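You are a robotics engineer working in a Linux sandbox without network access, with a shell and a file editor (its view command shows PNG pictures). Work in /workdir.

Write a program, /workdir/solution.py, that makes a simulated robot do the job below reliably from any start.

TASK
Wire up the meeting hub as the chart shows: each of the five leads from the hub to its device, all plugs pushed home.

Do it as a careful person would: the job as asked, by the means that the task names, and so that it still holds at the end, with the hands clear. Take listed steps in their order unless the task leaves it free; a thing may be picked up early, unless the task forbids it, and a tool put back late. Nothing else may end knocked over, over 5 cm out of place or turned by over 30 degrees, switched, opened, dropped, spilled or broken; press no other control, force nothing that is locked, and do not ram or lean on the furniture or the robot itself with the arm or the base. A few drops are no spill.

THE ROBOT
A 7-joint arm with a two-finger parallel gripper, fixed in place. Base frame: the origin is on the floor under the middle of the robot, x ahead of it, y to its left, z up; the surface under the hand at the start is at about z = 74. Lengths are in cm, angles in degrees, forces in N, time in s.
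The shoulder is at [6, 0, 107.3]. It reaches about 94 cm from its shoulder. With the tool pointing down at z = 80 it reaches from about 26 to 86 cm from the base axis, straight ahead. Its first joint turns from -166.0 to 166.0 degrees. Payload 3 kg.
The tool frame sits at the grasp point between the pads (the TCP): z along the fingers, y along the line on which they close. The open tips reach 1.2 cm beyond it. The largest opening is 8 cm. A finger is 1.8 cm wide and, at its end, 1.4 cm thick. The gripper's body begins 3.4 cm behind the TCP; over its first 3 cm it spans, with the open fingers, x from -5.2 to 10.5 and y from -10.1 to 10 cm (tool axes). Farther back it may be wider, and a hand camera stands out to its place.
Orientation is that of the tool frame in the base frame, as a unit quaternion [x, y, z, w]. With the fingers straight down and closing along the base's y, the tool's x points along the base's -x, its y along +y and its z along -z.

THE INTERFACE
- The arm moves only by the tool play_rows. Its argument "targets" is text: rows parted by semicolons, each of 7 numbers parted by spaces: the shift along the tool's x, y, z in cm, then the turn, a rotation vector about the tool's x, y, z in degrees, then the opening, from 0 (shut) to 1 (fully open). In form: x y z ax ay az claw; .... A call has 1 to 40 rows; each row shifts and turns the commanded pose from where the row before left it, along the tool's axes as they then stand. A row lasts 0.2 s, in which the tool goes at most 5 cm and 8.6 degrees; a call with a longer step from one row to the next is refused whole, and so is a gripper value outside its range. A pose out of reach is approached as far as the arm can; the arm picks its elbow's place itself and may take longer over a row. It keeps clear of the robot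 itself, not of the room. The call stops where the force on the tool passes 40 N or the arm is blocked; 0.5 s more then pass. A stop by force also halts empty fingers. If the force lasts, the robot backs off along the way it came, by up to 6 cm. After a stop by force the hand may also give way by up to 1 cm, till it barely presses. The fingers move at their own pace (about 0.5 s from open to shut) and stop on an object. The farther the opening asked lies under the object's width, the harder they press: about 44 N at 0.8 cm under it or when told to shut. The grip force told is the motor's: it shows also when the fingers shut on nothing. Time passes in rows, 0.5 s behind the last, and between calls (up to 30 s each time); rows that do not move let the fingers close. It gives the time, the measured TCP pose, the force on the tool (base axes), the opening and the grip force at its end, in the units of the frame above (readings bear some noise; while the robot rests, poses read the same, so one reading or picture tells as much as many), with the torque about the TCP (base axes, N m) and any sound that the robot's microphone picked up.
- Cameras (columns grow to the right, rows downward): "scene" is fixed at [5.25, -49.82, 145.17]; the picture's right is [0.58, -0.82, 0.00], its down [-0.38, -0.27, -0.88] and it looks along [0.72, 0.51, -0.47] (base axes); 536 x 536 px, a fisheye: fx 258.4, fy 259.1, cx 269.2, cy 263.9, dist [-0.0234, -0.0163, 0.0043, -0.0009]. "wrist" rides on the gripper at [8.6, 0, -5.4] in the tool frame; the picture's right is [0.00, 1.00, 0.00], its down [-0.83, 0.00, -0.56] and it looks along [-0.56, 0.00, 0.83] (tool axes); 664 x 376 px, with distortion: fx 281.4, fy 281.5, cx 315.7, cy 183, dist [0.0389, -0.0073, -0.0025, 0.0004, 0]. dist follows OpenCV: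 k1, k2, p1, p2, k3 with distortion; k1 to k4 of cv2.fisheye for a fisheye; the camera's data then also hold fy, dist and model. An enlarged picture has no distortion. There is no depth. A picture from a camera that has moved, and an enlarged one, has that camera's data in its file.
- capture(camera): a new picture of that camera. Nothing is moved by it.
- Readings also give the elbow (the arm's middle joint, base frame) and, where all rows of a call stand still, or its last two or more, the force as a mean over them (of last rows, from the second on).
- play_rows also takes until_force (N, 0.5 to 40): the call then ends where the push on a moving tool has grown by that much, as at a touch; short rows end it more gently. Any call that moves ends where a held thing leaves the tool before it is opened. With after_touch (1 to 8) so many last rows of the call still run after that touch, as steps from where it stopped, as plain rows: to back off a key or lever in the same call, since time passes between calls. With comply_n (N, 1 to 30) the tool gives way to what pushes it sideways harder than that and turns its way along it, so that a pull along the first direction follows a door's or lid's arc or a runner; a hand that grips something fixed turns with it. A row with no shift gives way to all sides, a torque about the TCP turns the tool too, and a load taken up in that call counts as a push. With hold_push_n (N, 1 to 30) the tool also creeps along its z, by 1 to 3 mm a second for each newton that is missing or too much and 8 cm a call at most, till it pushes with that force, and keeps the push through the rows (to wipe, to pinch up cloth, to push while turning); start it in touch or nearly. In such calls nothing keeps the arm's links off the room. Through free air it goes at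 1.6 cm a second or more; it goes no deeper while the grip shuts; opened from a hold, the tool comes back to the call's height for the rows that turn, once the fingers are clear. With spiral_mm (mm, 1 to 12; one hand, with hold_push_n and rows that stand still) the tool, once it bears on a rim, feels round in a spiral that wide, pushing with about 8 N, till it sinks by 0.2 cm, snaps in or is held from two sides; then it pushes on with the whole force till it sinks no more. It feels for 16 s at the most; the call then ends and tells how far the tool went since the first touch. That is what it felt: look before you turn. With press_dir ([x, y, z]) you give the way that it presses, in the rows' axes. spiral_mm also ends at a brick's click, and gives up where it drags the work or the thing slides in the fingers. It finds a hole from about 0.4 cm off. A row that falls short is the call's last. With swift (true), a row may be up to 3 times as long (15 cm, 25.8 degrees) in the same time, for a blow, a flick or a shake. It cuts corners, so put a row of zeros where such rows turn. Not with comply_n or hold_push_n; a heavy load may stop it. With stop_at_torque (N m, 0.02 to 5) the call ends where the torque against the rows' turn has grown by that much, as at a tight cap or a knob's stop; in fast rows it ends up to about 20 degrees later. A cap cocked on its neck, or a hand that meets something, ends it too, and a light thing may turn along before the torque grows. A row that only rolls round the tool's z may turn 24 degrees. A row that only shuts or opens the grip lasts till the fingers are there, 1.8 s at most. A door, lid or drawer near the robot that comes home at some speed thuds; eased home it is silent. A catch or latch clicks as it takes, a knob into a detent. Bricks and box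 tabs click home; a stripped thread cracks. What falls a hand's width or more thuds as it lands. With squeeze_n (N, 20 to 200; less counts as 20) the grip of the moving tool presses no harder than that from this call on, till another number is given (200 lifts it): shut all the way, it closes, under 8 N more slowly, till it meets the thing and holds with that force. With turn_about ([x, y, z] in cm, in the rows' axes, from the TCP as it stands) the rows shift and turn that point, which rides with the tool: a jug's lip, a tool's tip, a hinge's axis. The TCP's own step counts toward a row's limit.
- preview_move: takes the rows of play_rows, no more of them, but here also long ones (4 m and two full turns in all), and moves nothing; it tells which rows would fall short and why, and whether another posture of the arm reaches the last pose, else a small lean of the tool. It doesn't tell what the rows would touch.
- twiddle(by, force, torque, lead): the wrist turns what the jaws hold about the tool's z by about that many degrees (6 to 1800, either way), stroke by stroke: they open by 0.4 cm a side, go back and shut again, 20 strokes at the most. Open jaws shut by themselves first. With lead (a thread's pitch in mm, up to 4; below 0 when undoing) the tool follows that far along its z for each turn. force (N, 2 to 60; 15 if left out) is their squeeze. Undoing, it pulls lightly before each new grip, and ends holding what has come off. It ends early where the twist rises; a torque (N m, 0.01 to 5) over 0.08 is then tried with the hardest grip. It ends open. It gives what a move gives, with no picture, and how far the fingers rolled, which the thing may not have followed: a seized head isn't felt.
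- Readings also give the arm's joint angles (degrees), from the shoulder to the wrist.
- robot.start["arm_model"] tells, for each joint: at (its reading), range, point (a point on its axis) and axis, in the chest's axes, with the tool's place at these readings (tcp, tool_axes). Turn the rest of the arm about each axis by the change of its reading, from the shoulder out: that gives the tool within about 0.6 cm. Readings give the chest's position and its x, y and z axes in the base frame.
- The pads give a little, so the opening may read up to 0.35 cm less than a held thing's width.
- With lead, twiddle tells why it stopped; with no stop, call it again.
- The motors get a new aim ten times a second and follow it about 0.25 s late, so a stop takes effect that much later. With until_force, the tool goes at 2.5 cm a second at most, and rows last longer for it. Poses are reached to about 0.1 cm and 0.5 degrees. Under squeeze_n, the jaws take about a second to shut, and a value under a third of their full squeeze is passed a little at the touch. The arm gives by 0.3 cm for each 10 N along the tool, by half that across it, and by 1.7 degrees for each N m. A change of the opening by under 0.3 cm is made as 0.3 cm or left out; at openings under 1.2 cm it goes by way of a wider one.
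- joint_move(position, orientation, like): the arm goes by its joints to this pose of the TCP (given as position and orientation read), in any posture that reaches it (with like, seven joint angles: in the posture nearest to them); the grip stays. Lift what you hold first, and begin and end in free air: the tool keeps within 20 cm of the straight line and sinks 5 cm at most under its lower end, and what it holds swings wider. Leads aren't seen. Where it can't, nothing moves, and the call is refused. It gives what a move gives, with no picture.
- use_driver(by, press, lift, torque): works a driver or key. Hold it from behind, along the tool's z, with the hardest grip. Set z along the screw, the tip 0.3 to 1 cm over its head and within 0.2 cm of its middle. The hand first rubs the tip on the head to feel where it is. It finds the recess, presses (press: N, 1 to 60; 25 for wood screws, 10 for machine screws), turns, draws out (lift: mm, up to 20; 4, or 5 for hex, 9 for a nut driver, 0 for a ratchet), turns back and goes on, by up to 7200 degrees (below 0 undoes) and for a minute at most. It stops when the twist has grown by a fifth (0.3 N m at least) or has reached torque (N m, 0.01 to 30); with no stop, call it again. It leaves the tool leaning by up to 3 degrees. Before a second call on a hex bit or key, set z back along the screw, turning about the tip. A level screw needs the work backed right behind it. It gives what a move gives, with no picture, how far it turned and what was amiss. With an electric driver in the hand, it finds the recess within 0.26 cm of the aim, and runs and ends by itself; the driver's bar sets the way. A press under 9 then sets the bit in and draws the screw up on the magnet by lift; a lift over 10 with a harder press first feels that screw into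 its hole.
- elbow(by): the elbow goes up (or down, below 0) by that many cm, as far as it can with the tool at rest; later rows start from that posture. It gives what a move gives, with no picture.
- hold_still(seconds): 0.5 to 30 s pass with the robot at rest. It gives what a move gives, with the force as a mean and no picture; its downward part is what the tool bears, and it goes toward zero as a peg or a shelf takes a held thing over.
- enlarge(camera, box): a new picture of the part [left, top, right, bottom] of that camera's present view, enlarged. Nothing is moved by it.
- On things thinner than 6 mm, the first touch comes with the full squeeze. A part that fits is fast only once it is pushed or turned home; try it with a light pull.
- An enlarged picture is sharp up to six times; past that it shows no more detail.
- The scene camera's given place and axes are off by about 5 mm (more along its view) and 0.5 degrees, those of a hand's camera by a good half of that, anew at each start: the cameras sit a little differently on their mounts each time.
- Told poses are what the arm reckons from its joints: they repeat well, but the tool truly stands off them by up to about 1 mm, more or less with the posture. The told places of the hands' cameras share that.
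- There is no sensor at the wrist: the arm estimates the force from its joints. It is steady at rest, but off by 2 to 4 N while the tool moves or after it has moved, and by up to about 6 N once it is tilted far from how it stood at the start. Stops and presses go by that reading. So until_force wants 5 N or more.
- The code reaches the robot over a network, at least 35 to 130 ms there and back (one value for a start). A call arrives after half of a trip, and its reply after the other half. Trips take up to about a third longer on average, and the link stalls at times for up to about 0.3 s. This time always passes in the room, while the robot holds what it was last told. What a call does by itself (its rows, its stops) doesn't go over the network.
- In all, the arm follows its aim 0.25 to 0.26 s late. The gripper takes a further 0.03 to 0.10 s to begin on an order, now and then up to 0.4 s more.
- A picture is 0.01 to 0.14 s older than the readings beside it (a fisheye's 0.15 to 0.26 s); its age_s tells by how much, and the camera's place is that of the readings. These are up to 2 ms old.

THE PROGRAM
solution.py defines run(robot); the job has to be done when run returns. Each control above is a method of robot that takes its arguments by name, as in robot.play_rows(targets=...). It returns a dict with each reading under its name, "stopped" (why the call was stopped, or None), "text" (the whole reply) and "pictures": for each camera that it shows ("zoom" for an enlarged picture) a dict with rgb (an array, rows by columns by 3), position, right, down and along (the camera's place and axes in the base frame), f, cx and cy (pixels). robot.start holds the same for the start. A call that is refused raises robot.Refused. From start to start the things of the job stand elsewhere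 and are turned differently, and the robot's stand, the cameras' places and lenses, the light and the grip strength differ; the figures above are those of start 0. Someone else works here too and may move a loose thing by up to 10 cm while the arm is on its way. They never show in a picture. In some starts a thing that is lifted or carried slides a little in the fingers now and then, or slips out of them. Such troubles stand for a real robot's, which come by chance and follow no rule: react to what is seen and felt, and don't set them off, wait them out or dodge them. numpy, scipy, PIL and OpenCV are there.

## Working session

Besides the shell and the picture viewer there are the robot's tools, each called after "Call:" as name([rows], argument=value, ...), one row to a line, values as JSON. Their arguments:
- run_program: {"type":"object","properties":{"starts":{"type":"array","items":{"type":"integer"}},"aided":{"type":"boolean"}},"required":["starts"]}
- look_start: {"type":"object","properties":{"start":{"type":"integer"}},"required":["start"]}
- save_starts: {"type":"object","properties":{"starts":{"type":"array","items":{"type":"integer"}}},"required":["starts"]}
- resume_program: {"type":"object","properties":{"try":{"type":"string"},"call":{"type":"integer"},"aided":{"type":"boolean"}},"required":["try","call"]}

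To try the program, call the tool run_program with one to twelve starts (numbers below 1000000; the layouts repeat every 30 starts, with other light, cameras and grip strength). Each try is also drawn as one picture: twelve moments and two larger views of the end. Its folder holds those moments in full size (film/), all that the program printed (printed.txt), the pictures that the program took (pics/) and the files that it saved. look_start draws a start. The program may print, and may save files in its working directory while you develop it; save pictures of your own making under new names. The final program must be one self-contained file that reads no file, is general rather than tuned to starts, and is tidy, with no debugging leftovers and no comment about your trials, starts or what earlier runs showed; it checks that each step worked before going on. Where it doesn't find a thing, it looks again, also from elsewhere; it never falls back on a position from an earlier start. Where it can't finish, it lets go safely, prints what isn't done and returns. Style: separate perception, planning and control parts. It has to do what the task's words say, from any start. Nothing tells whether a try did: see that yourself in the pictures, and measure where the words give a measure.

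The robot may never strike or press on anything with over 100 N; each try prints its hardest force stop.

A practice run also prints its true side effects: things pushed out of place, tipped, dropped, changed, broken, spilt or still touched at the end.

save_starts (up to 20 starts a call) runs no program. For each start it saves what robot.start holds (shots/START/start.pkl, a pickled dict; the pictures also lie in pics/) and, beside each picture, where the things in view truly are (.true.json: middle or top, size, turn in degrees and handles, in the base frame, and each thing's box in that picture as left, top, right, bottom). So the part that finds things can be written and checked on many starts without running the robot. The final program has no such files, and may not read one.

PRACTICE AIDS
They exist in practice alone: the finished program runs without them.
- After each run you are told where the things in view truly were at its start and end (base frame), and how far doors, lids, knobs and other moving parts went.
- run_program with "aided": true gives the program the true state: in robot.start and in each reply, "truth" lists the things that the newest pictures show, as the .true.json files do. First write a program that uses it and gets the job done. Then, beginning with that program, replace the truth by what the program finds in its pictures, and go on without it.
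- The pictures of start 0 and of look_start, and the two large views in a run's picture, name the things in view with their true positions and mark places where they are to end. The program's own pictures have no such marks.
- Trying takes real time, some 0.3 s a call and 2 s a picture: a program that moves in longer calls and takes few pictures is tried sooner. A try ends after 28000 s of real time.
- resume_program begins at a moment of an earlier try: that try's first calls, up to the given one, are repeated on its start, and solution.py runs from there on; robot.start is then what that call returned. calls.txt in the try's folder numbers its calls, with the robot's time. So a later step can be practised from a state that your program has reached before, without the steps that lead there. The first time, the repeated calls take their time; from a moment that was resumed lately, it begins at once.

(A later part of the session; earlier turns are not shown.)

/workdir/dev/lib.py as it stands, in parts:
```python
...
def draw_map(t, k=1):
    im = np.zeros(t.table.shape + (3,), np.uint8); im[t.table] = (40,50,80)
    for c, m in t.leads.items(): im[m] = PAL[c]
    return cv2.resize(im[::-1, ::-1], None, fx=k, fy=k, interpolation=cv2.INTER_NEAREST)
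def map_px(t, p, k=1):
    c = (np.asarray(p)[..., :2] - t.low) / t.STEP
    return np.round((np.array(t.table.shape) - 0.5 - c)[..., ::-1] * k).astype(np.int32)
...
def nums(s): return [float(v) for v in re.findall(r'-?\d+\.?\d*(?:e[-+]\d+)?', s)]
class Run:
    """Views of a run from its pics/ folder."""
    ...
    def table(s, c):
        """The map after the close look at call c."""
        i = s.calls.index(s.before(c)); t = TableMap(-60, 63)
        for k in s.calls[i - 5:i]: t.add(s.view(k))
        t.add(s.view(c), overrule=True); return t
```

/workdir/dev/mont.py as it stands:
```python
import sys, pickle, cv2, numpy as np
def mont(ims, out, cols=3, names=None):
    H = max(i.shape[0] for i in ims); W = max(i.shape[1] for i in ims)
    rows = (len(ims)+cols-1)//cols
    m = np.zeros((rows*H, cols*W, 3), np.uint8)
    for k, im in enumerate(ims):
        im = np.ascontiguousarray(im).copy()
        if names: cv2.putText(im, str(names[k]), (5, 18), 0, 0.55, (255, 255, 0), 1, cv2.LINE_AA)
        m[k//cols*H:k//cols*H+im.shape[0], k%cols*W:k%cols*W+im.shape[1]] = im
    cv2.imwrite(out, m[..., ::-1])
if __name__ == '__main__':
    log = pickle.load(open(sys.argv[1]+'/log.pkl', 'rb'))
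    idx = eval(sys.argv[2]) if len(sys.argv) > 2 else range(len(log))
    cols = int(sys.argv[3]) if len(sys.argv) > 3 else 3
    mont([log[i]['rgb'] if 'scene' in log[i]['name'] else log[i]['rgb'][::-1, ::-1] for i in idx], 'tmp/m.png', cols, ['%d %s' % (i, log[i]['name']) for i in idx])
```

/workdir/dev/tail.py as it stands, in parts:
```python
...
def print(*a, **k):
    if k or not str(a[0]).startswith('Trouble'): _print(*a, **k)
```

```bash
cd /workdir && cat src/d_leads.py
```

```text
# ======================================================================================
# Perception: leads and plugs
# ======================================================================================

def sort_colours(rgb, seen):
    """Masks of the bare table and of each lead's colour in a picture of the table top.

    Colours are taken relative to the table round about, which cancels shadows and colour cast.
    """
    rgb = rgb.astype(np.float32) + 1
    relative = rgb / np.median(rgb[seen], axis=0).astype(np.float32)
    light = relative.mean(axis=2)
    bare = seen & (np.ptp(relative, axis=2) < 0.22 * light) & (light > 0.4) & (light < 1.7)
    weight = cv2.blur(bare.astype(np.float32), (41, 41)) + 1e-3
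    relative /= ((cv2.blur(light * bare, (41, 41)) + 1e-3) / weight)[..., None]
    hue, chroma, peak = hue_of(relative), np.ptp(relative, axis=2), relative.max(axis=2)
    white = (relative.min(axis=2) > 1.15) & (peak > 1.6) & (chroma < 0.55 * peak)
    warm = ~white & (chroma > 0.65) & (chroma > 0.45 * peak)
    masks = {"red": warm & (hue > -20) & (hue <= 13),
             "orange": warm & (hue > 13) & (hue <= 30),
             "yellow": warm & (hue > 30) & (hue <= 60),
             "green": (chroma > 0.27) & (hue > 80) & (hue < 150),
             "white": white}
    return bare, {colour: mask & seen for colour, mask in masks.items()}


def without_specks(mask, least_cells):
    _, labels, stats, _ = cv2.connectedComponentsWithStats(mask.astype(np.uint8))
    return mask & (stats[:, cv2.CC_STAT_AREA] >= least_cells)[labels]


def disc(radius):
    return cv2.getStructuringElement(cv2.MORPH_ELLIPSE, (2 * radius + 1, 2 * radius + 1))


def morphed(mask, operation, radius):
    return cv2.morphologyEx(mask.astype(np.uint8), operation, disc(radius)).astype(bool)


def without_glints(masks):
    """The leads' masks, with small spots of another colour given to the lead they lie on."""
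    solid = {colour: without_specks(mask, 80) for colour, mask in masks.items()}
    spots = np.any([masks[colour] & ~solid[colour] for colour in masks], axis=0)
    glints = {colour: spots & morphed(solid[colour], cv2.MORPH_CLOSE, 6) for colour in masks}
    anywhere = np.any(list(glints.values()), axis=0)
    return {colour: (mask & ~anywhere) | glints[colour] for colour, mask in masks.items()}


def beside_fingers(view, points):
    """Which points the open fingers don't hide."""
    q = view.camera.local(points)
    return (q[..., 1] < 0.24 * q[..., 2]) | (np.abs(q[..., 0]) < 0.3 * q[..., 2])


class TableMap:
    """The table before the sockets as seen from above, with a mask for each lead."""

    STEP = 0.1
    HEIGHT = 0.5        # of the plane that the pictures are laid on

    def __init__(self, right, left, depth=33.0):
        self.low = np.array([-depth, right])
        xs, ys = np.arange(-depth, -0.15, self.STEP), np.arange(right, left, self.STEP)
        self.points = np.stack(np.meshgrid(xs, ys, [self.HEIGHT], indexing="ij"), -1)[:, :, 0]
        shape = self.points.shape[:2]
        self.aside = np.full(shape, np.inf)     # how far from the side each cell was seen
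        self.bare, self.table = np.zeros(shape, bool), np.zeros(shape, bool)
        self.leads = {colour: np.zeros(shape, bool) for colour in COLOURS}

    def add(self, view, overrule=False):
        """Take what a view shows more squarely than those before it, or all that it shows."""
        seen = view.sees(self.points) & beside_fingers(view, self.points)
        aside = np.abs(self.points[..., 1] - view.camera.at[1])
        better = seen & (overrule | (aside < self.aside))
        if not better.any():
            return
        bare, masks = sort_colours(view.sample(view.rgb, self.points), seen)
        self.aside[better], self.bare[better] = aside[better], bare[better]
        cells = np.argwhere(without_specks(morphed(self.bare, cv2.MORPH_OPEN, 3), 400))
        if len(cells):
            self.table = cv2.fillConvexPoly(np.zeros(seen.shape, np.uint8), cv2.convexHull(
                cells[:, ::-1].astype(np.int32)), 1).astype(bool)
        for colour, mask in without_glints(masks).items():
            self.leads[colour][better] = without_specks(mask & self.table, 12)[better]

    def others(self, colour):
        return np.any([mask for name, mask in self.leads.items() if name != colour], axis=0)

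    def read(self, layer, points):
        """A layer's values at points; zero outside the map."""
        cells = (np.asarray(points)[..., :2] - self.low) / self.STEP
        return ndimage.map_coordinates(np.asarray(layer, np.float32), np.moveaxis(cells, -1, 0),
                                       order=1)


def area(along, across, step=0.15):
    """Points that fill a level rectangle, given by its two ranges."""
    xs, ys = (np.linspace(a, b, int(round((b - a) / step)) + 1) for a, b in (along, across))
    return np.stack(np.meshgrid(xs, ys, [0.0]), -1).reshape(-1, 3)


def mirrored(points):
    return np.vstack([points, points * [1, -1, 1]])


def plug_template(kind, slack):
    """Points round the middle of a plug's body, and what its colour counts at each."""
    half, side = BODY_LENGTH / 2, kind.width / 2
    parts = [(area((-half + 0.1, half - 0.1), (-side + 0.1, side - 0.1), 0.25), 1.0),
             (mirrored(area((-half, half), (side + slack / 2, side + slack / 2 + 0.3), 0.3)), -0.6),
             (area((half + slack, half + slack + 0.9), (-side, side), 0.3), -0.6),
             (mirrored(area((-half - slack - 0.5, -half - slack), (0.6, side + 0.1), 0.2)), -0.15),
             (area((-half - 2.0, -half - 0.4), (0, 0), 0.2), 0.2)]
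    return (np.vstack([points for points, _ in parts]),
            np.concatenate([np.full(len(points), w / len(points)) for points, w in parts]))


def find_plugs(table, colour, slack):
    """Poses of the plugs of one colour, the clearest first. A plug's pose lies in the middle of
    its body, with x toward the tip. `slack` allows for the slant of the pictures."""
    kind, own, others = LEADS[colour], table.leads[colour], table.others(colour)
    points, weights = plug_template(kind, slack)
    covered = others & morphed(own, cv2.MORPH_CLOSE, 5)
    layer = cv2.GaussianBlur(np.float32(own | covered), (0, 0), 1.0)
    thick = cv2.blur(layer, (11, 11)) > 0.72

    def scores(places, heading):
        return table.read(layer, places[..., None, :] + points @ turn(Z, heading).T) @ weights

    places, headings, plugs = table.points[::2, ::2][thick[::2, ::2]], np.arange(0, 360, 10), []
    rough = np.array([scores(places, heading) for heading in headings])
    while len(plugs) < 3 and rough.size and rough.max() > 0.6:
        row, column = np.unravel_index(np.argmax(rough), rough.shape)
        start = np.r_[places[column, :2], headings[row]]
        best = minimize(lambda n: -scores(np.r_[n[:2], 0], n[2]), start, method="Nelder-Mead",
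                        options={"initial_simplex": start + np.diag([0.2, 0.2, 5, 0])[:, :3],
                                 "xatol": 0.02, "fatol": 1e-3})
        if -best.fun > 0.78:
            plugs.append(Pose(np.r_[best.x[:2], kind.height / 2], turn(Z, best.x[2])))
        for tried, radius in ((start, 0.5), (best.x, 1.3)):
            rough[:, np.linalg.norm(places[:, :2] - tried[:2], axis=1) < radius] = 0
    return [plug for i, plug in enumerate(plugs)
            if not any(np.all(np.abs(p.local(plug.at)[:2]) < (3, 1)) for p in plugs[:i])]


class Cord:
    """Ways along one lead on a map; they may pass under other leads and over short gaps."""

    COARSE = 2          # map cells a step

    def __init__(self, table, colour):
        own = table.leads[colour]
        region = morphed(own, cv2.MORPH_DILATE, 9)
        _, labels = cv2.connectedComponents(region.astype(np.uint8))
        sizes = np.bincount(labels[own], minlength=labels.max() + 1)
        region &= (sizes >= 150)[labels]
        pick = np.s_[::self.COARSE, ::self.COARSE]
        region, middle = region[pick], cv2.GaussianBlur(np.float32(own), (0, 0), 1.5)[pick]
        index = np.cumsum(region).reshape(region.shape) - 1
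        cells, cost = np.argwhere(region), 1 / (0.15 + middle[region])
        self.points, self.on_lead = table.points[pick][region], middle[region] > 0.45
        starts, ends, costs = [], [], []
        for step in ((0, 1), (1, 0), (1, 1), (1, -1)):
            near = cells + step
            inside = np.flatnonzero(np.all((near >= 0) & (near < region.shape), axis=1))
            inside = inside[region[tuple(near[inside].T)]]
            starts.append(inside)
            ends.append(index[tuple(near[inside].T)])
            costs.append(np.hypot(*step) * (cost[inside] + cost[ends[-1]]))
        self.graph = sparse.csr_matrix(
            (np.concatenate(costs), (np.concatenate(starts), np.concatenate(ends))),
            shape=(len(cells), len(cells)))

    def way_from(self, place):
        """Points along the lead from the part nearest to `place` to its far end."""
        if not self.on_lead.any():
            return np.zeros((0, 3))
        apart = np.linalg.norm(self.points[:, :2] - place[:2], axis=1)
        first = int(np.argmin(np.where(self.on_lead, apart, np.inf)))
        cost, before = dijkstra(self.graph, False, first, return_predecessors=True)
        way = [int(np.argmax(np.where(self.on_lead & np.isfinite(cost), cost, -1)))]
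        while way[-1] != first:
            way.append(before[way[-1]])
        return ndimage.gaussian_filter1d(self.points[way[::-1]], 1.5, axis=0, mode="nearest")

    def ends(self):
        """Both ends of each separate stretch of the lead."""
        _, pieces = connected_components(self.graph, directed=False)
        ends = []
        for piece in np.unique(pieces[self.on_lead]):
            way = self.way_from(self.way_from(self.points[self.on_lead & (pieces == piece)][0])[-1])
            ends += [way[0], way[-1]]
        return ends


def plug_corners(kind):
    """Points on the rounded corners of a plug's body, in the plug's own axes."""
    radius = 0.24
    signs = np.array([[x, y, z] for x in (-1, 1) for y in (-1, 1) for z in (-1, 1)])
    ball = np.array([turn(Z, a) @ turn(Y, -b) @ X for a in (0, 30, 60, 90) for b in (0, 30, 60, 90)])
    core = np.array([BODY_LENGTH, kind.width, kind.height]) / 2 - radius
    return (signs[:, None] * (core + radius * ball)).reshape(-1, 3)


def colour_image(view, colour):
    """An image that is bright where a view shows one lead's colour."""
    red, green, blue = np.moveaxis(cv2.GaussianBlur(np.float32(view.rgb), (0, 0), 0.8), 2, 0)
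    if colour == "white":
        return np.sqrt(np.minimum(red, blue))
    lead = green - (red + blue) / 2 if colour == "green" else red - blue
    return 100 * np.maximum(lead, 0) / (red + green + blue + 35)


def fit_plug(view, image, kind, guess, spread):
    """Fit a plug's body to its outline. `spread` tells how far it may be from `guess`, in
    shifts along and turns about its own axes. Gives the pose and the share of outline found."""
    corners, pixels_per_cm = plug_corners(kind), view.focal[0] / view.camera.local(guess.at)[2]

    def outline(numbers):
        pixels = view.project((guess @ small_pose(numbers)).place(corners))
        ring = ConvexHull(pixels).vertices
        ring = np.r_[ring, ring[0]]
        sides = np.diff(pixels[ring], axis=0)
        run = np.r_[0, np.cumsum(np.linalg.norm(sides, axis=1))]
        stations = np.linspace(0, run[-1], 120, endpoint=False)
        rim = np.column_stack([np.interp(stations, run, corners[ring, k]) for k in range(3)])

        def points(trial):
            return (guess @ small_pose(trial)).place(rim)

        tangents = sides[np.searchsorted(run, stations, side="right") - 1]
        return points, outward_normals(tangents, view.project(points(numbers)))

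    numbers, share = fit_outline(view, image, outline, np.zeros(6), np.array(spread),
                                 np.maximum(np.array([0.18, 0.08, 0.04]) * pixels_per_cm, 3))
    return guess @ small_pose(numbers), share


def find_held_plug(views, colour, guess):
    """The pose of a plug between the fingers, which may have slid from `guess`; None if it isn't
    there. The views differ only in what is behind the plug, so what they share is the plug."""
    image, best = np.min([colour_image(view, colour) for view in views], axis=0), (None, 0.37)
    for slides in (product((0, -0.2, 0.2), (0,)), product((0, -0.4, 0.4, -0.7), (0, -5, 5, -10, 10))):
        for up, pitch in slides:
            plug, share = fit_plug(views[0], image, LEADS[colour],
                                   guess @ small_pose([0, 0, up, 0, pitch, 0]),
                                   [0.04, 0.2, 0.2, 0.7, 1.0, 0.7])
            score = share - 0.008 * abs(lean_for(plug) - lean_for(guess))
            best = max(best, (plug, score), key=lambda fit: fit[1])
        if best[1] > 0.52:
            break
    note('fit', round(best[1], 2))
    return best[0]


def gap_of_seated_plug(view, colour, seat):
    """How far a plug stands out of its socket, seen from above; None if no plug is there."""
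    image, kind = colour_image(view, colour), LEADS[colour]
    fits = [fit_plug(view, image, kind, seat.shifted(-out * X), [0.4, 0.3, 0.05, 0.5, 0.5, 1.0])
            for out in np.arange(0, kind.tip, 0.3)]
    plug, share = max(fits, key=lambda fit: fit[1])
    top = patch(plug.at + kind.height / 2 * Z, X, Y, (BODY_LENGTH, 3 * kind.width), 0.1)
    left, middle, right = (np.median(part) for part in np.array_split(view.sample(image, top), 3))
    note('seated', colour, seat.local(plug.at).round(2), round(share, 2), np.round([left, middle, right], 1))
    if share > 0.5 and middle > 1.2 * max(left, right) + 2:
        return -float(seat.local(plug.at)[0])
    return None
```

```bash
cd /workdir && cat dev/tail.py dev/lib.py dev/ed.py dev/summ.py dev/pm.py dev/ends.py; ls runs | tail -12; nproc; free -g | head -2
```

```text
# ---- development recorder (not part of the final program)
import pickle as _pickle, sys as _sys, traceback as _tb, time as _time
_LOG, _NOTES, _TAG, _STATE = [], open('notes.txt', 'w'), [''], {'calls': 0, 't': 0}
def note(*a):
    print('[%d %.0fs]' % (_STATE['calls'], _STATE['t']), *a, file=_NOTES, flush=True)
def tag(t): _TAG[0] = t
_look = Arm.look
def _logged_look(self, at=None):
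    v = _look(self, at)
    _LOG.append(dict(png=cv2.imencode('.jpg', v.rgb[..., ::-1], [cv2.IMWRITE_JPEG_QUALITY, 96, cv2.IMWRITE_JPEG_SAMPLING_FACTOR, cv2.IMWRITE_JPEG_SAMPLING_FACTOR_444])[1], at=v.camera.at, axes=v.camera.axes, focal=v.focal, centre=v.centre, dist=v.distortion,
                     name=_TAG[0] or _sys._getframe(1).f_code.co_name, tool=(self.pose.at, self.pose.axes), width=self.width, bench=(self.bench.at, self.bench.axes),
                     cam=(self.camera_on_tool.at, self.camera_on_tool.axes), truth=_STATE.get('truth'), call=_STATE['calls'], mount=(self.mount.at, self.mount.axes), joints=self.reading['joint angles']))
    return v
Arm.look = _logged_look
class _Robot:
    def __init__(s, r): s._r = r; s.start = r.start; s.Refused = r.Refused
    def __getattr__(s, name):
        f = getattr(s._r, name)
        def g(**k):
            _STATE['calls'] += 1
            r = f(**k)
            _STATE['t'] = r.get('t', _STATE['t'])
            if 'truth' in r: _STATE['truth'] = r['truth']
            if name not in ('capture', 'enlarge'):
                print(_STATE['calls'], name, {a: b for a, b in k.items() if a not in ('targets', 'position', 'orientation', 'like')}, k.get('targets', '').count(';') + 1, '|', ' | '.join(l for l in r['text'].split('\n') if not l.startswith(('chest', 'elbow', 'orient', 'ft_'))), file=_CALLS, flush=True)
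            return r
        return g
_CALLS = open('replies.txt', 'w')
_run = run
def run(robot):
    t0 = _time.time()
    try: _run(_Robot(robot))
    except Exception: note(_tb.format_exc()); print('CRASH', _tb.format_exc()[-300:])
    finally:
        [_pickle.dump(_LOG[i:i + 100], open('log%02d.pkl' % (i // 100), 'wb')) for i in range(0, min(len(_LOG), 300), 100)]; note('wall', round(_time.time() - t0), 'cpu', round(_time.process_time()))
_print = print
def print(*a, **k):
    if k or not str(a[0]).startswith('Trouble'): _print(*a, **k)
import glob, sys, pickle, os
_ns = globals()
for _f in sorted(glob.glob('/workdir/src/*.py')):
    exec(compile(open(_f).read(), _f, 'exec'), _ns)
sys.path.insert(0, '/workdir/dev')
from mont import mont
def load(d):
    log = sum([pickle.load(open(f, 'rb')) for f in sorted(glob.glob(d + '/log*.pkl'))], [])
    flip = 1 if os.path.exists(d + '/log.pkl') else -1
    for e in log:
        e['view'] = View(np.ascontiguousarray(cv2.imdecode(e.pop('png'), cv2.IMREAD_COLOR)[..., ::flip]), Pose(e['at'], e['axes']), e['focal'], e['centre'], e['dist'])
        e['tool'] = Pose(*e['tool']); e['bench'] = Pose(*e['bench']); e['cam'] = Pose(*e['cam']); e['mount'] = Pose(*e.get('mount', (np.zeros(3), np.eye(3))))
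    return log
def rundir(s):
    return sorted(glob.glob('/workdir/runs/*_start%s' % s))[-1] if isinstance(s, int) or s.isdigit() else s
def note(*a): print(*a, end=" | ")
PAL = dict(red=(255,40,40), orange=(255,150,0), green=(0,220,0), white=(255,255,255), yellow=(240,240,0))
def draw_map(t, k=1):
    im = np.zeros(t.table.shape + (3,), np.uint8); im[t.table] = (40,50,80)
    for c, m in t.leads.items(): im[m] = PAL[c]
    return cv2.resize(im[::-1, ::-1], None, fx=k, fy=k, interpolation=cv2.INTER_NEAREST)
def map_px(t, p, k=1):
    c = (np.asarray(p)[..., :2] - t.low) / t.STEP
    return np.round((np.array(t.table.shape) - 0.5 - c)[..., ::-1] * k).astype(np.int32)
def true_plugs(e):
    out = []
    for th in e['truth'] or []:
        if th['name'].endswith('plug'):
            c = th['name'].split()[0]; h = th['yaw'] + 90
            p = Pose(np.array(th['centre']) + direction(h) * (1.0 - LEADS[c].tip) / 2, turn(Z, h))
            out.append((c, e['bench'].inverse() @ p, th))
    return out
import re, json
def nums(s): return [float(v) for v in re.findall(r'-?\d+\.?\d*(?:e[-+]\d+)?', s)]
class Run:
    """Views of a run from its pics/ folder."""
    def __init__(s, d):
        s.d = d = rundir(d); s.notes = open(d + '/notes.txt').read().splitlines()
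        m = nums(next(l for l in s.notes if 'mount' in l).split('mount')[1]); s.mount = small_pose(m[1:7])
        b = nums(next(l for l in s.notes if 'bench' in l).split('bench')[1]); s.bench = Pose(np.array(b[:3]), turn(Z, b[3]))
        moves = {int(l.split()[0]) for l in open(d + '/replies.txt')} | {int(l[1:].split()[0]) for l in s.notes if 'refused' in l}
        files = sorted(glob.glob(d + '/pics/*.png'), key=lambda f: int(os.path.basename(f).split('_')[0]))[2:]
        s.files = dict(zip([c for c in range(1, max(moves) + 5) if c not in moves], files))
        s.calls = sorted(s.files)
    def before(s, c): return max(k for k in s.calls if k <= c)
    def view(s, c):
        f = s.files[s.before(c)]; p = json.load(open(f[:-3] + 'json')); p['rgb'] = np.ascontiguousarray(cv2.imread(f)[..., ::-1])
        v = View.of(p); return replace(v, camera=s.bench.inverse() @ v.camera @ s.mount)
    def table(s, c):
        """The map after the close look at call c."""
        i = s.calls.index(s.before(c)); t = TableMap(-60, 63)
        for k in s.calls[i - 5:i]: t.add(s.view(k))
        t.add(s.view(c), overrule=True); return t
def sub(p, *pairs):
    p='/workdir/src/'+p; s=open(p).read()
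    for a,b in zip(pairs[::2],pairs[1::2]):
        assert s.count(a)==1,(p,a,s.count(a))
        s=s.replace(a,b)
    open(p,'w').write(s)
def between(p, a, b, new):
    p='/workdir/src/'+p; s=open(p).read()
    i=s.index(a); j=s.index(b,i+1) if b else len(s)
    open(p,'w').write(s[:i]+new+s[j:])
import sys, glob, re
import numpy as np
def nums(s): return [float(v) for v in re.findall(r'-?\d+\.?\d*(?:e[-+]\d+)?', s)]
for d in sorted(glob.glob('/workdir/runs/%s*' % sys.argv[1])):
    out, seated, ins, fits = [], [], [], []
    for l in open(d + '/notes.txt'):
        if not l.startswith('['): out.append(l.strip()); continue
        c = l[1:].split()[0]; b = l.split('] ', 1)[1].strip()
        if b.startswith('END'): out.append('%s:%s%s' % (c, b.split()[2][0], 'H' if 'hub' in b else 'D') + ('?' if 'None' in b else ''))
        elif b.startswith('drag'): out[-1] += '~drag'
        elif b.startswith('grasp') and ('lean=0,' in b or 'lean=20' in b): out[-1] += '~move'
        elif b.startswith('spiral'): out[-1] += '~spiral'
        elif b.startswith('refused'): out.append('<%s refused>' % c)
        elif b.startswith('plate None'): out[-1] += '~noplate'
        elif b.startswith('TROUBLE'): out.append('<%s %s>' % (c, b[8:60].replace('the force on the tool', 'F')))
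        elif b.startswith('seated'): seated.append(nums(b)[:4])
        elif b.startswith('fit'): fits.append(nums(b)[0])
        elif b.startswith('in '): ins.append(nums(b)[0]); out[-1] += '+'
        elif b.startswith(('wall', 'Trace')): out.append(b)
    if len(out) > 36: out = out[:30] + ['...'] + out[-5:]
    s = np.array(seated).reshape(-1, 4)
    print(d.split('/')[-1], ' '.join(out), '| seated %d x %.2f..%.2f sh %.2f' % (len(s), s[-10:, 0].min(), s[-10:, 0].max(), s[-10:, 3].min()) if len(s) else '', 'fit %.2f' % min(fits or [0]))
# pm.py "start:call,call start:call" cols scale
from lib import *
ims=[];names=[]; sc=float(sys.argv[3])
for part in sys.argv[1].split():
    s,cs=part.split(':'); r=Run(s)
    for c in map(int,cs.split(',')):
        ims.append(cv2.resize(r.view(c).rgb[::-1,::-1],None,fx=sc,fy=sc,interpolation=cv2.INTER_AREA)); names.append('%s@%d'%(s,r.before(c)))
mont(ims,'/workdir/tmp/m.png',int(sys.argv[2]),names)
# close looks with their masks: ends.py start "calls"
from lib import *
r = Run(sys.argv[1]); ims = []; names = []
for l in r.notes:
    if ' END ' in l and int(l[1:].split()[0]) in eval(sys.argv[2]):
        c = int(l[1:].split()[0]); p = np.array(nums(l.split('[')[2])[:3]); t = r.table(c); v = r.view(c)
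        rgb = cv2.resize(v.sample(v.rgb, t.points)[::-1, ::-1], None, fx=2, fy=2); m = draw_map(t, 2)
        u, w = map_px(t, p, 2); cut = lambda im: np.pad(im, ((120, 120), (120, 120), (0, 0)))[w + 20:w + 240, u:u + 240]
        ims.append(np.vstack([cut(rgb), cut(m)])); names.append(c)
mont(ims, '/workdir/tmp/m.png', min(6, len(ims)), names)
016_start181
016_start199
016_start200
016_start210
017_start181
017_start194
017_start199
017_start200
017_start210
017_start227
017_start233
017_start238
2
               total        used        free      shared  buff/cache   available
Mem:               3           0           3           0           0           3
```

```bash
cd /workdir/dev && timeout 300 python summ.py 017; cat > first.py <<'EOF'
# first survey maps of some runs
from lib import *
ims=[];names=[]
for s in sys.argv[1].split():
    r=Run(s); l=[l for l in r.notes if ' END ' in l][int(sys.argv[2])]; c=int(l[1:].split()[0])
    ims.append(cv2.resize(draw_map(r.table(c)),None,fx=0.6,fy=0.6,interpolation=cv2.INTER_AREA)); names.append('%s@%d'%(s,c))
mont(ims,'/workdir/tmp/m.png',2,names)
EOF
timeout 300 python first.py "181 194 199 200 210 227 233 238" 0
```

```text
017_start181 62:oD+ 103:gH+ 143:yH+ 181:oH <181 neither its plug nor its cord can be taken> 196:yD+ 235:rD+ 276:wD+ 317:gD <325 the fingers came down on something> 342:rH~drag 366:rH+ 405:gD <413 the fingers came down on something> 429:oH+ 466:wH~drag 491:wH+ 529:gD <537 the fingers came down on something> 555:gD <563 the fingers came down on something> 581:gD <589 the fingers came down on something> 607:gD <615 the fingers came down on something> 633:gD <641 the fingers came down on something> 659:gD <667 the fingers came down on something> 685:gD ... <1191 there is no way to look at a place> <1199 there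 is no way to look at a place> <1207 there is no way to look at a place> <1215 there is no way to look at a place> wall 2150 cpu 104  fit 0.37
017_start194 58:yD+ 97:gH+ 140:rD+ 182:yH+ 218:gD+ 261:wH+ 304:rH+ 341:wD+ 384:oH?~drag <395 stopped in row 28: F changed by > 416:oD?~drag 443:oD+ 483:oH~drag 507:oH+ wall 1380 cpu 43 | seated 10 x -0.10..0.09 sh 0.82 fit 0.53
017_start199 60:yD+ 104:gH+ 142:oD?~drag 171:oD+ 208:rD+ 251:oH+ 293:yH+ 334:wH+ 379:wD+ 425:gD+ 466:rH?~drag 491:rH~drag <501 the fingers closed to 0.0 cm, not on what was meant> 517:rH~drag <528 stopped in row 25: F changed by > 544:rH~move 576:rH+ wall 1551 cpu 50 | seated 10 x 0.07..0.17 sh 0.84 fit 0.57
017_start200 58:oD+ 102:gH+ 142:rD+ 183:oH+ 224:wD+ 264:gD+ 306:rH+ 347:wH+ 392:yD?~drag 422:yD+ 469:yH?~drag 498:yH+ wall 1303 cpu 43 | seated 10 x 0.03..0.12 sh 0.78 fit 0.44
017_start210 63:oH+ 102:gH+ 142:oD+ 185:yD+ 222:rD+ 265:wH+ 305:wD+ 345:gD+ 387:rH?~drag <398 stopped in row 7: F changed by a> 413:yH <421 stopped in row 3: F changed by a> 438:yH+ 477:rH?~drag <488 stopped in row 7: F changed by a> 506:rH?~drag <516 stopped in row 7: F changed by a> 534:rH?~drag <545 stopped in row 7: F changed by a> 563:rH?~drag 593:rH+ wall 1495 cpu 53 | seated 10 x 0.00..0.16 sh 0.62 fit 0.52
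017_start227 66:oD+ 106:wH+ 144:oH+ 184:yD+ 221:rD <223 refused> <226 stopped in row 3: the arm was blocked (arm near the > 245:rH+ 282:wD+ 321:rD+ 361:yH~move <368 stopped in row 3: F changed by a> 388:yH <395 the fingers closed to 1.63 cm, not on what was meant> 411:gH?~drag 439:gH+ 486:gD?~drag 516:gD+ 560:yH~move 589:yH+ wall 1402 cpu 52 | seated 10 x -0.01..0.14 sh 0.78 fit 0.48
017_start233 59:wH+ 99:rD+ 144:rH+ 184:wD+ 227:oH+ 263:oD+ 307:yD+ 350:gH?~drag 379:gH+ 423:gD? <423 neither its plug nor its cord can be taken> 437:yH?~drag 465:yH+ 502:gD? <502 neither its plug nor its cord can be taken> 518:gD? <518 neither its plug nor its cord can be taken> 534:gD? <534 neither its plug nor its cord can be taken> 550:gD? <550 neither its plug nor its cord can be taken> 566:gD? <566 neither its plug nor its cord can be taken> 582:gD? <582 neither its plug nor its cord can be taken> 598:gD? <598 neither its plug nor its cord can be taken> 614:gD? <614 neither its plug nor its cord can be taken> 630:gD? ... 1238:gD? <1238 neither its plug nor its cord can be taken> 1254:gD? <1254 neither its plug nor its cord can be taken> wall 1800 cpu 135  fit 0.54
017_start238 58:oD+ 102:yH+ 138:wH+ 178:rD+ 219:yD+ 260:wD+ 299:rH+ 336:oH <343 stopped in row 3: F passed its l> 359:gH?~drag <379 there is no way to look at a place> 395:gH+ 433:gD?~drag 461:gD+ 504:oH <511 a pose was not reached> 528:oH~drag 557:oH+ wall 1396 cpu 50 | seated 10 x -0.03..0.13 sh 0.82 fit 0.50
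```

View /workdir/tmp/m.png

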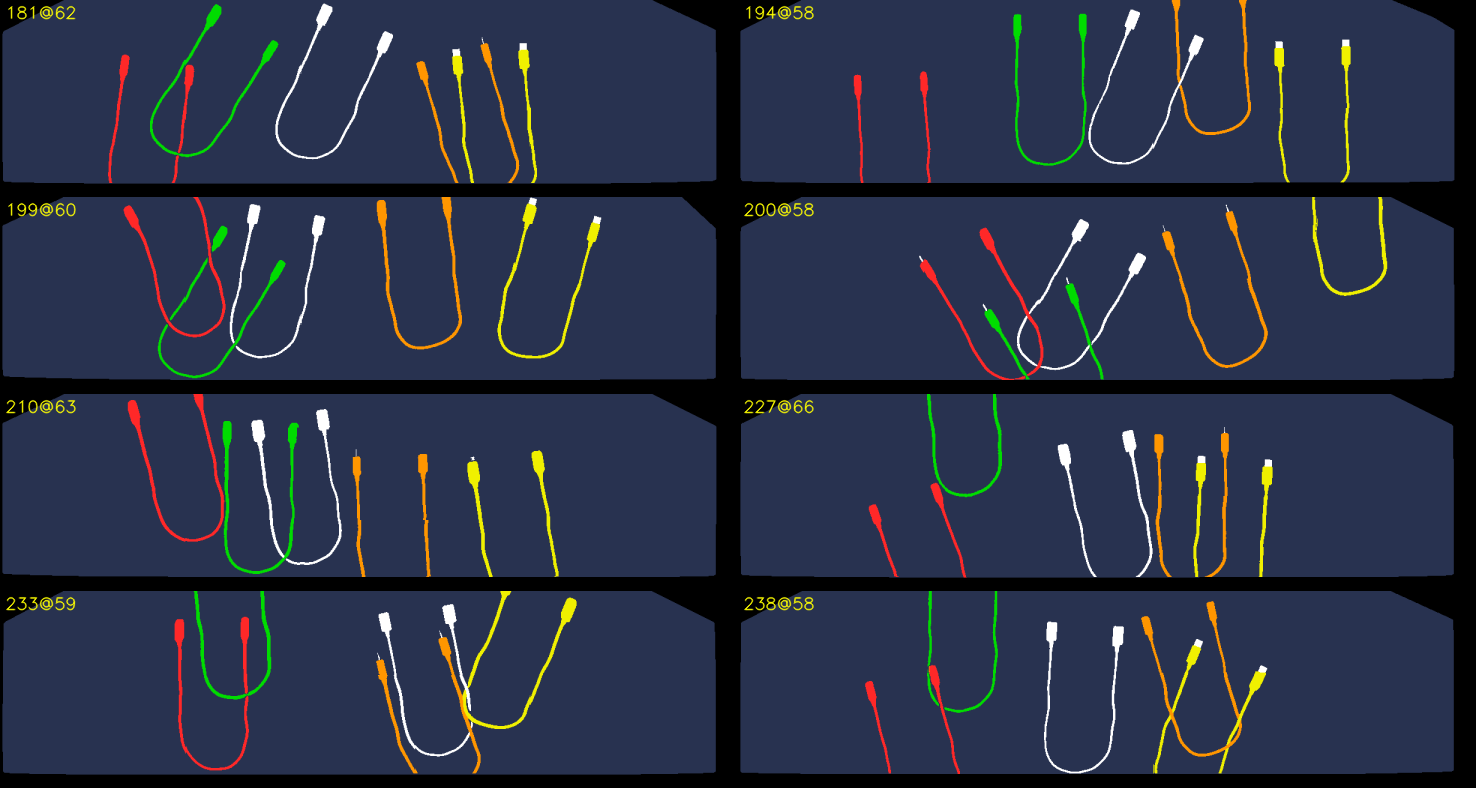

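```bash
cd /workdir && ls runs/017_start210 runs/017_start210/film; grep -h chart runs/017*/notes.txt | sort | uniq -c | head -20; python -c "
from PIL import Image
import glob
for f in glob.glob('runs/017_start210/*.png')+glob.glob('runs/017_start210/film/*')[:20]: print(f, Image.open(f).size)"
```

```text
runs/017_start210:
calls.txt
film
film.png
log00.pkl
log01.pkl
notes.txt
pics
printed.txt
replies.txt
solution.py

runs/017_start210/film:
00_0s.png
01_39s.png
02_74s.png
03_110s.png
04_157s.png
05_224s.png
06_314s.png
07_439s.png
08_605s.png
09_709s.png
10_831s.png
11_929s.png
      1 [44 39s] chart 3 ['growy', 'growy']
      1 [44 39s] chart 4 ['growy', 'growy']
      1 [44 40s] chart 4 ['growy', 'growy']
      1 [44 41s] chart 4 ['growy', 'growy']
      1 [46 48s] chart 4 ['growy', 'growy']
      1 [48 42s] chart 4 ['growy', 'growy']
      1 [48 44s] chart 4 ['growy', 'growy']
      1 [52 47s] chart 4 ['growy', 'growy']
runs/017_start210/film.png (1280, 1000)
runs/017_start210/film/03_110s.png (640, 400)
runs/017_start210/film/05_224s.png (640, 400)
runs/017_start210/film/10_831s.png (640, 400)
runs/017_start210/film/06_314s.png (640, 400)
runs/017_start210/film/02_74s.png (640, 400)
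runs/017_start210/film/00_0s.png (640, 400)
runs/017_start210/film/04_157s.png (640, 400)
runs/017_start210/film/11_929s.png (640, 400)
runs/017_start210/film/08_605s.png (640, 400)
runs/017_start210/film/07_439s.png (640, 400)
runs/017_start210/film/01_39s.png (640, 400)
runs/017_start210/film/09_709s.png (640, 400)
```

```bash
cd /workdir/dev && cat > last.py <<'EOF'
# all survey maps of a run: last.py start first last
from lib import *
ims=[];names=[]
r=Run(sys.argv[1]); sc=float(sys.argv[4]) if len(sys.argv)>4 else 0.55
for l in [l for l in r.notes if ' END ' in l][int(sys.argv[2]):int(sys.argv[3])]:
    c=int(l[1:].split()[0]); t=r.table(c); im=np.ascontiguousarray(draw_map(t)); p = np.array(nums(l.split('[')[2])[:3])
    cv2.circle(im, tuple(map(int,map_px(t,p))), 30, (255,0,255), 2)
    ims.append(cv2.resize(im,None,fx=sc,fy=sc,interpolation=cv2.INTER_AREA)); names.append('%d'%c)
mont(ims,'/workdir/tmp/m.png',2,names)
EOF
timeout 300 python last.py 181 0 12
```

```text
(no output)
```

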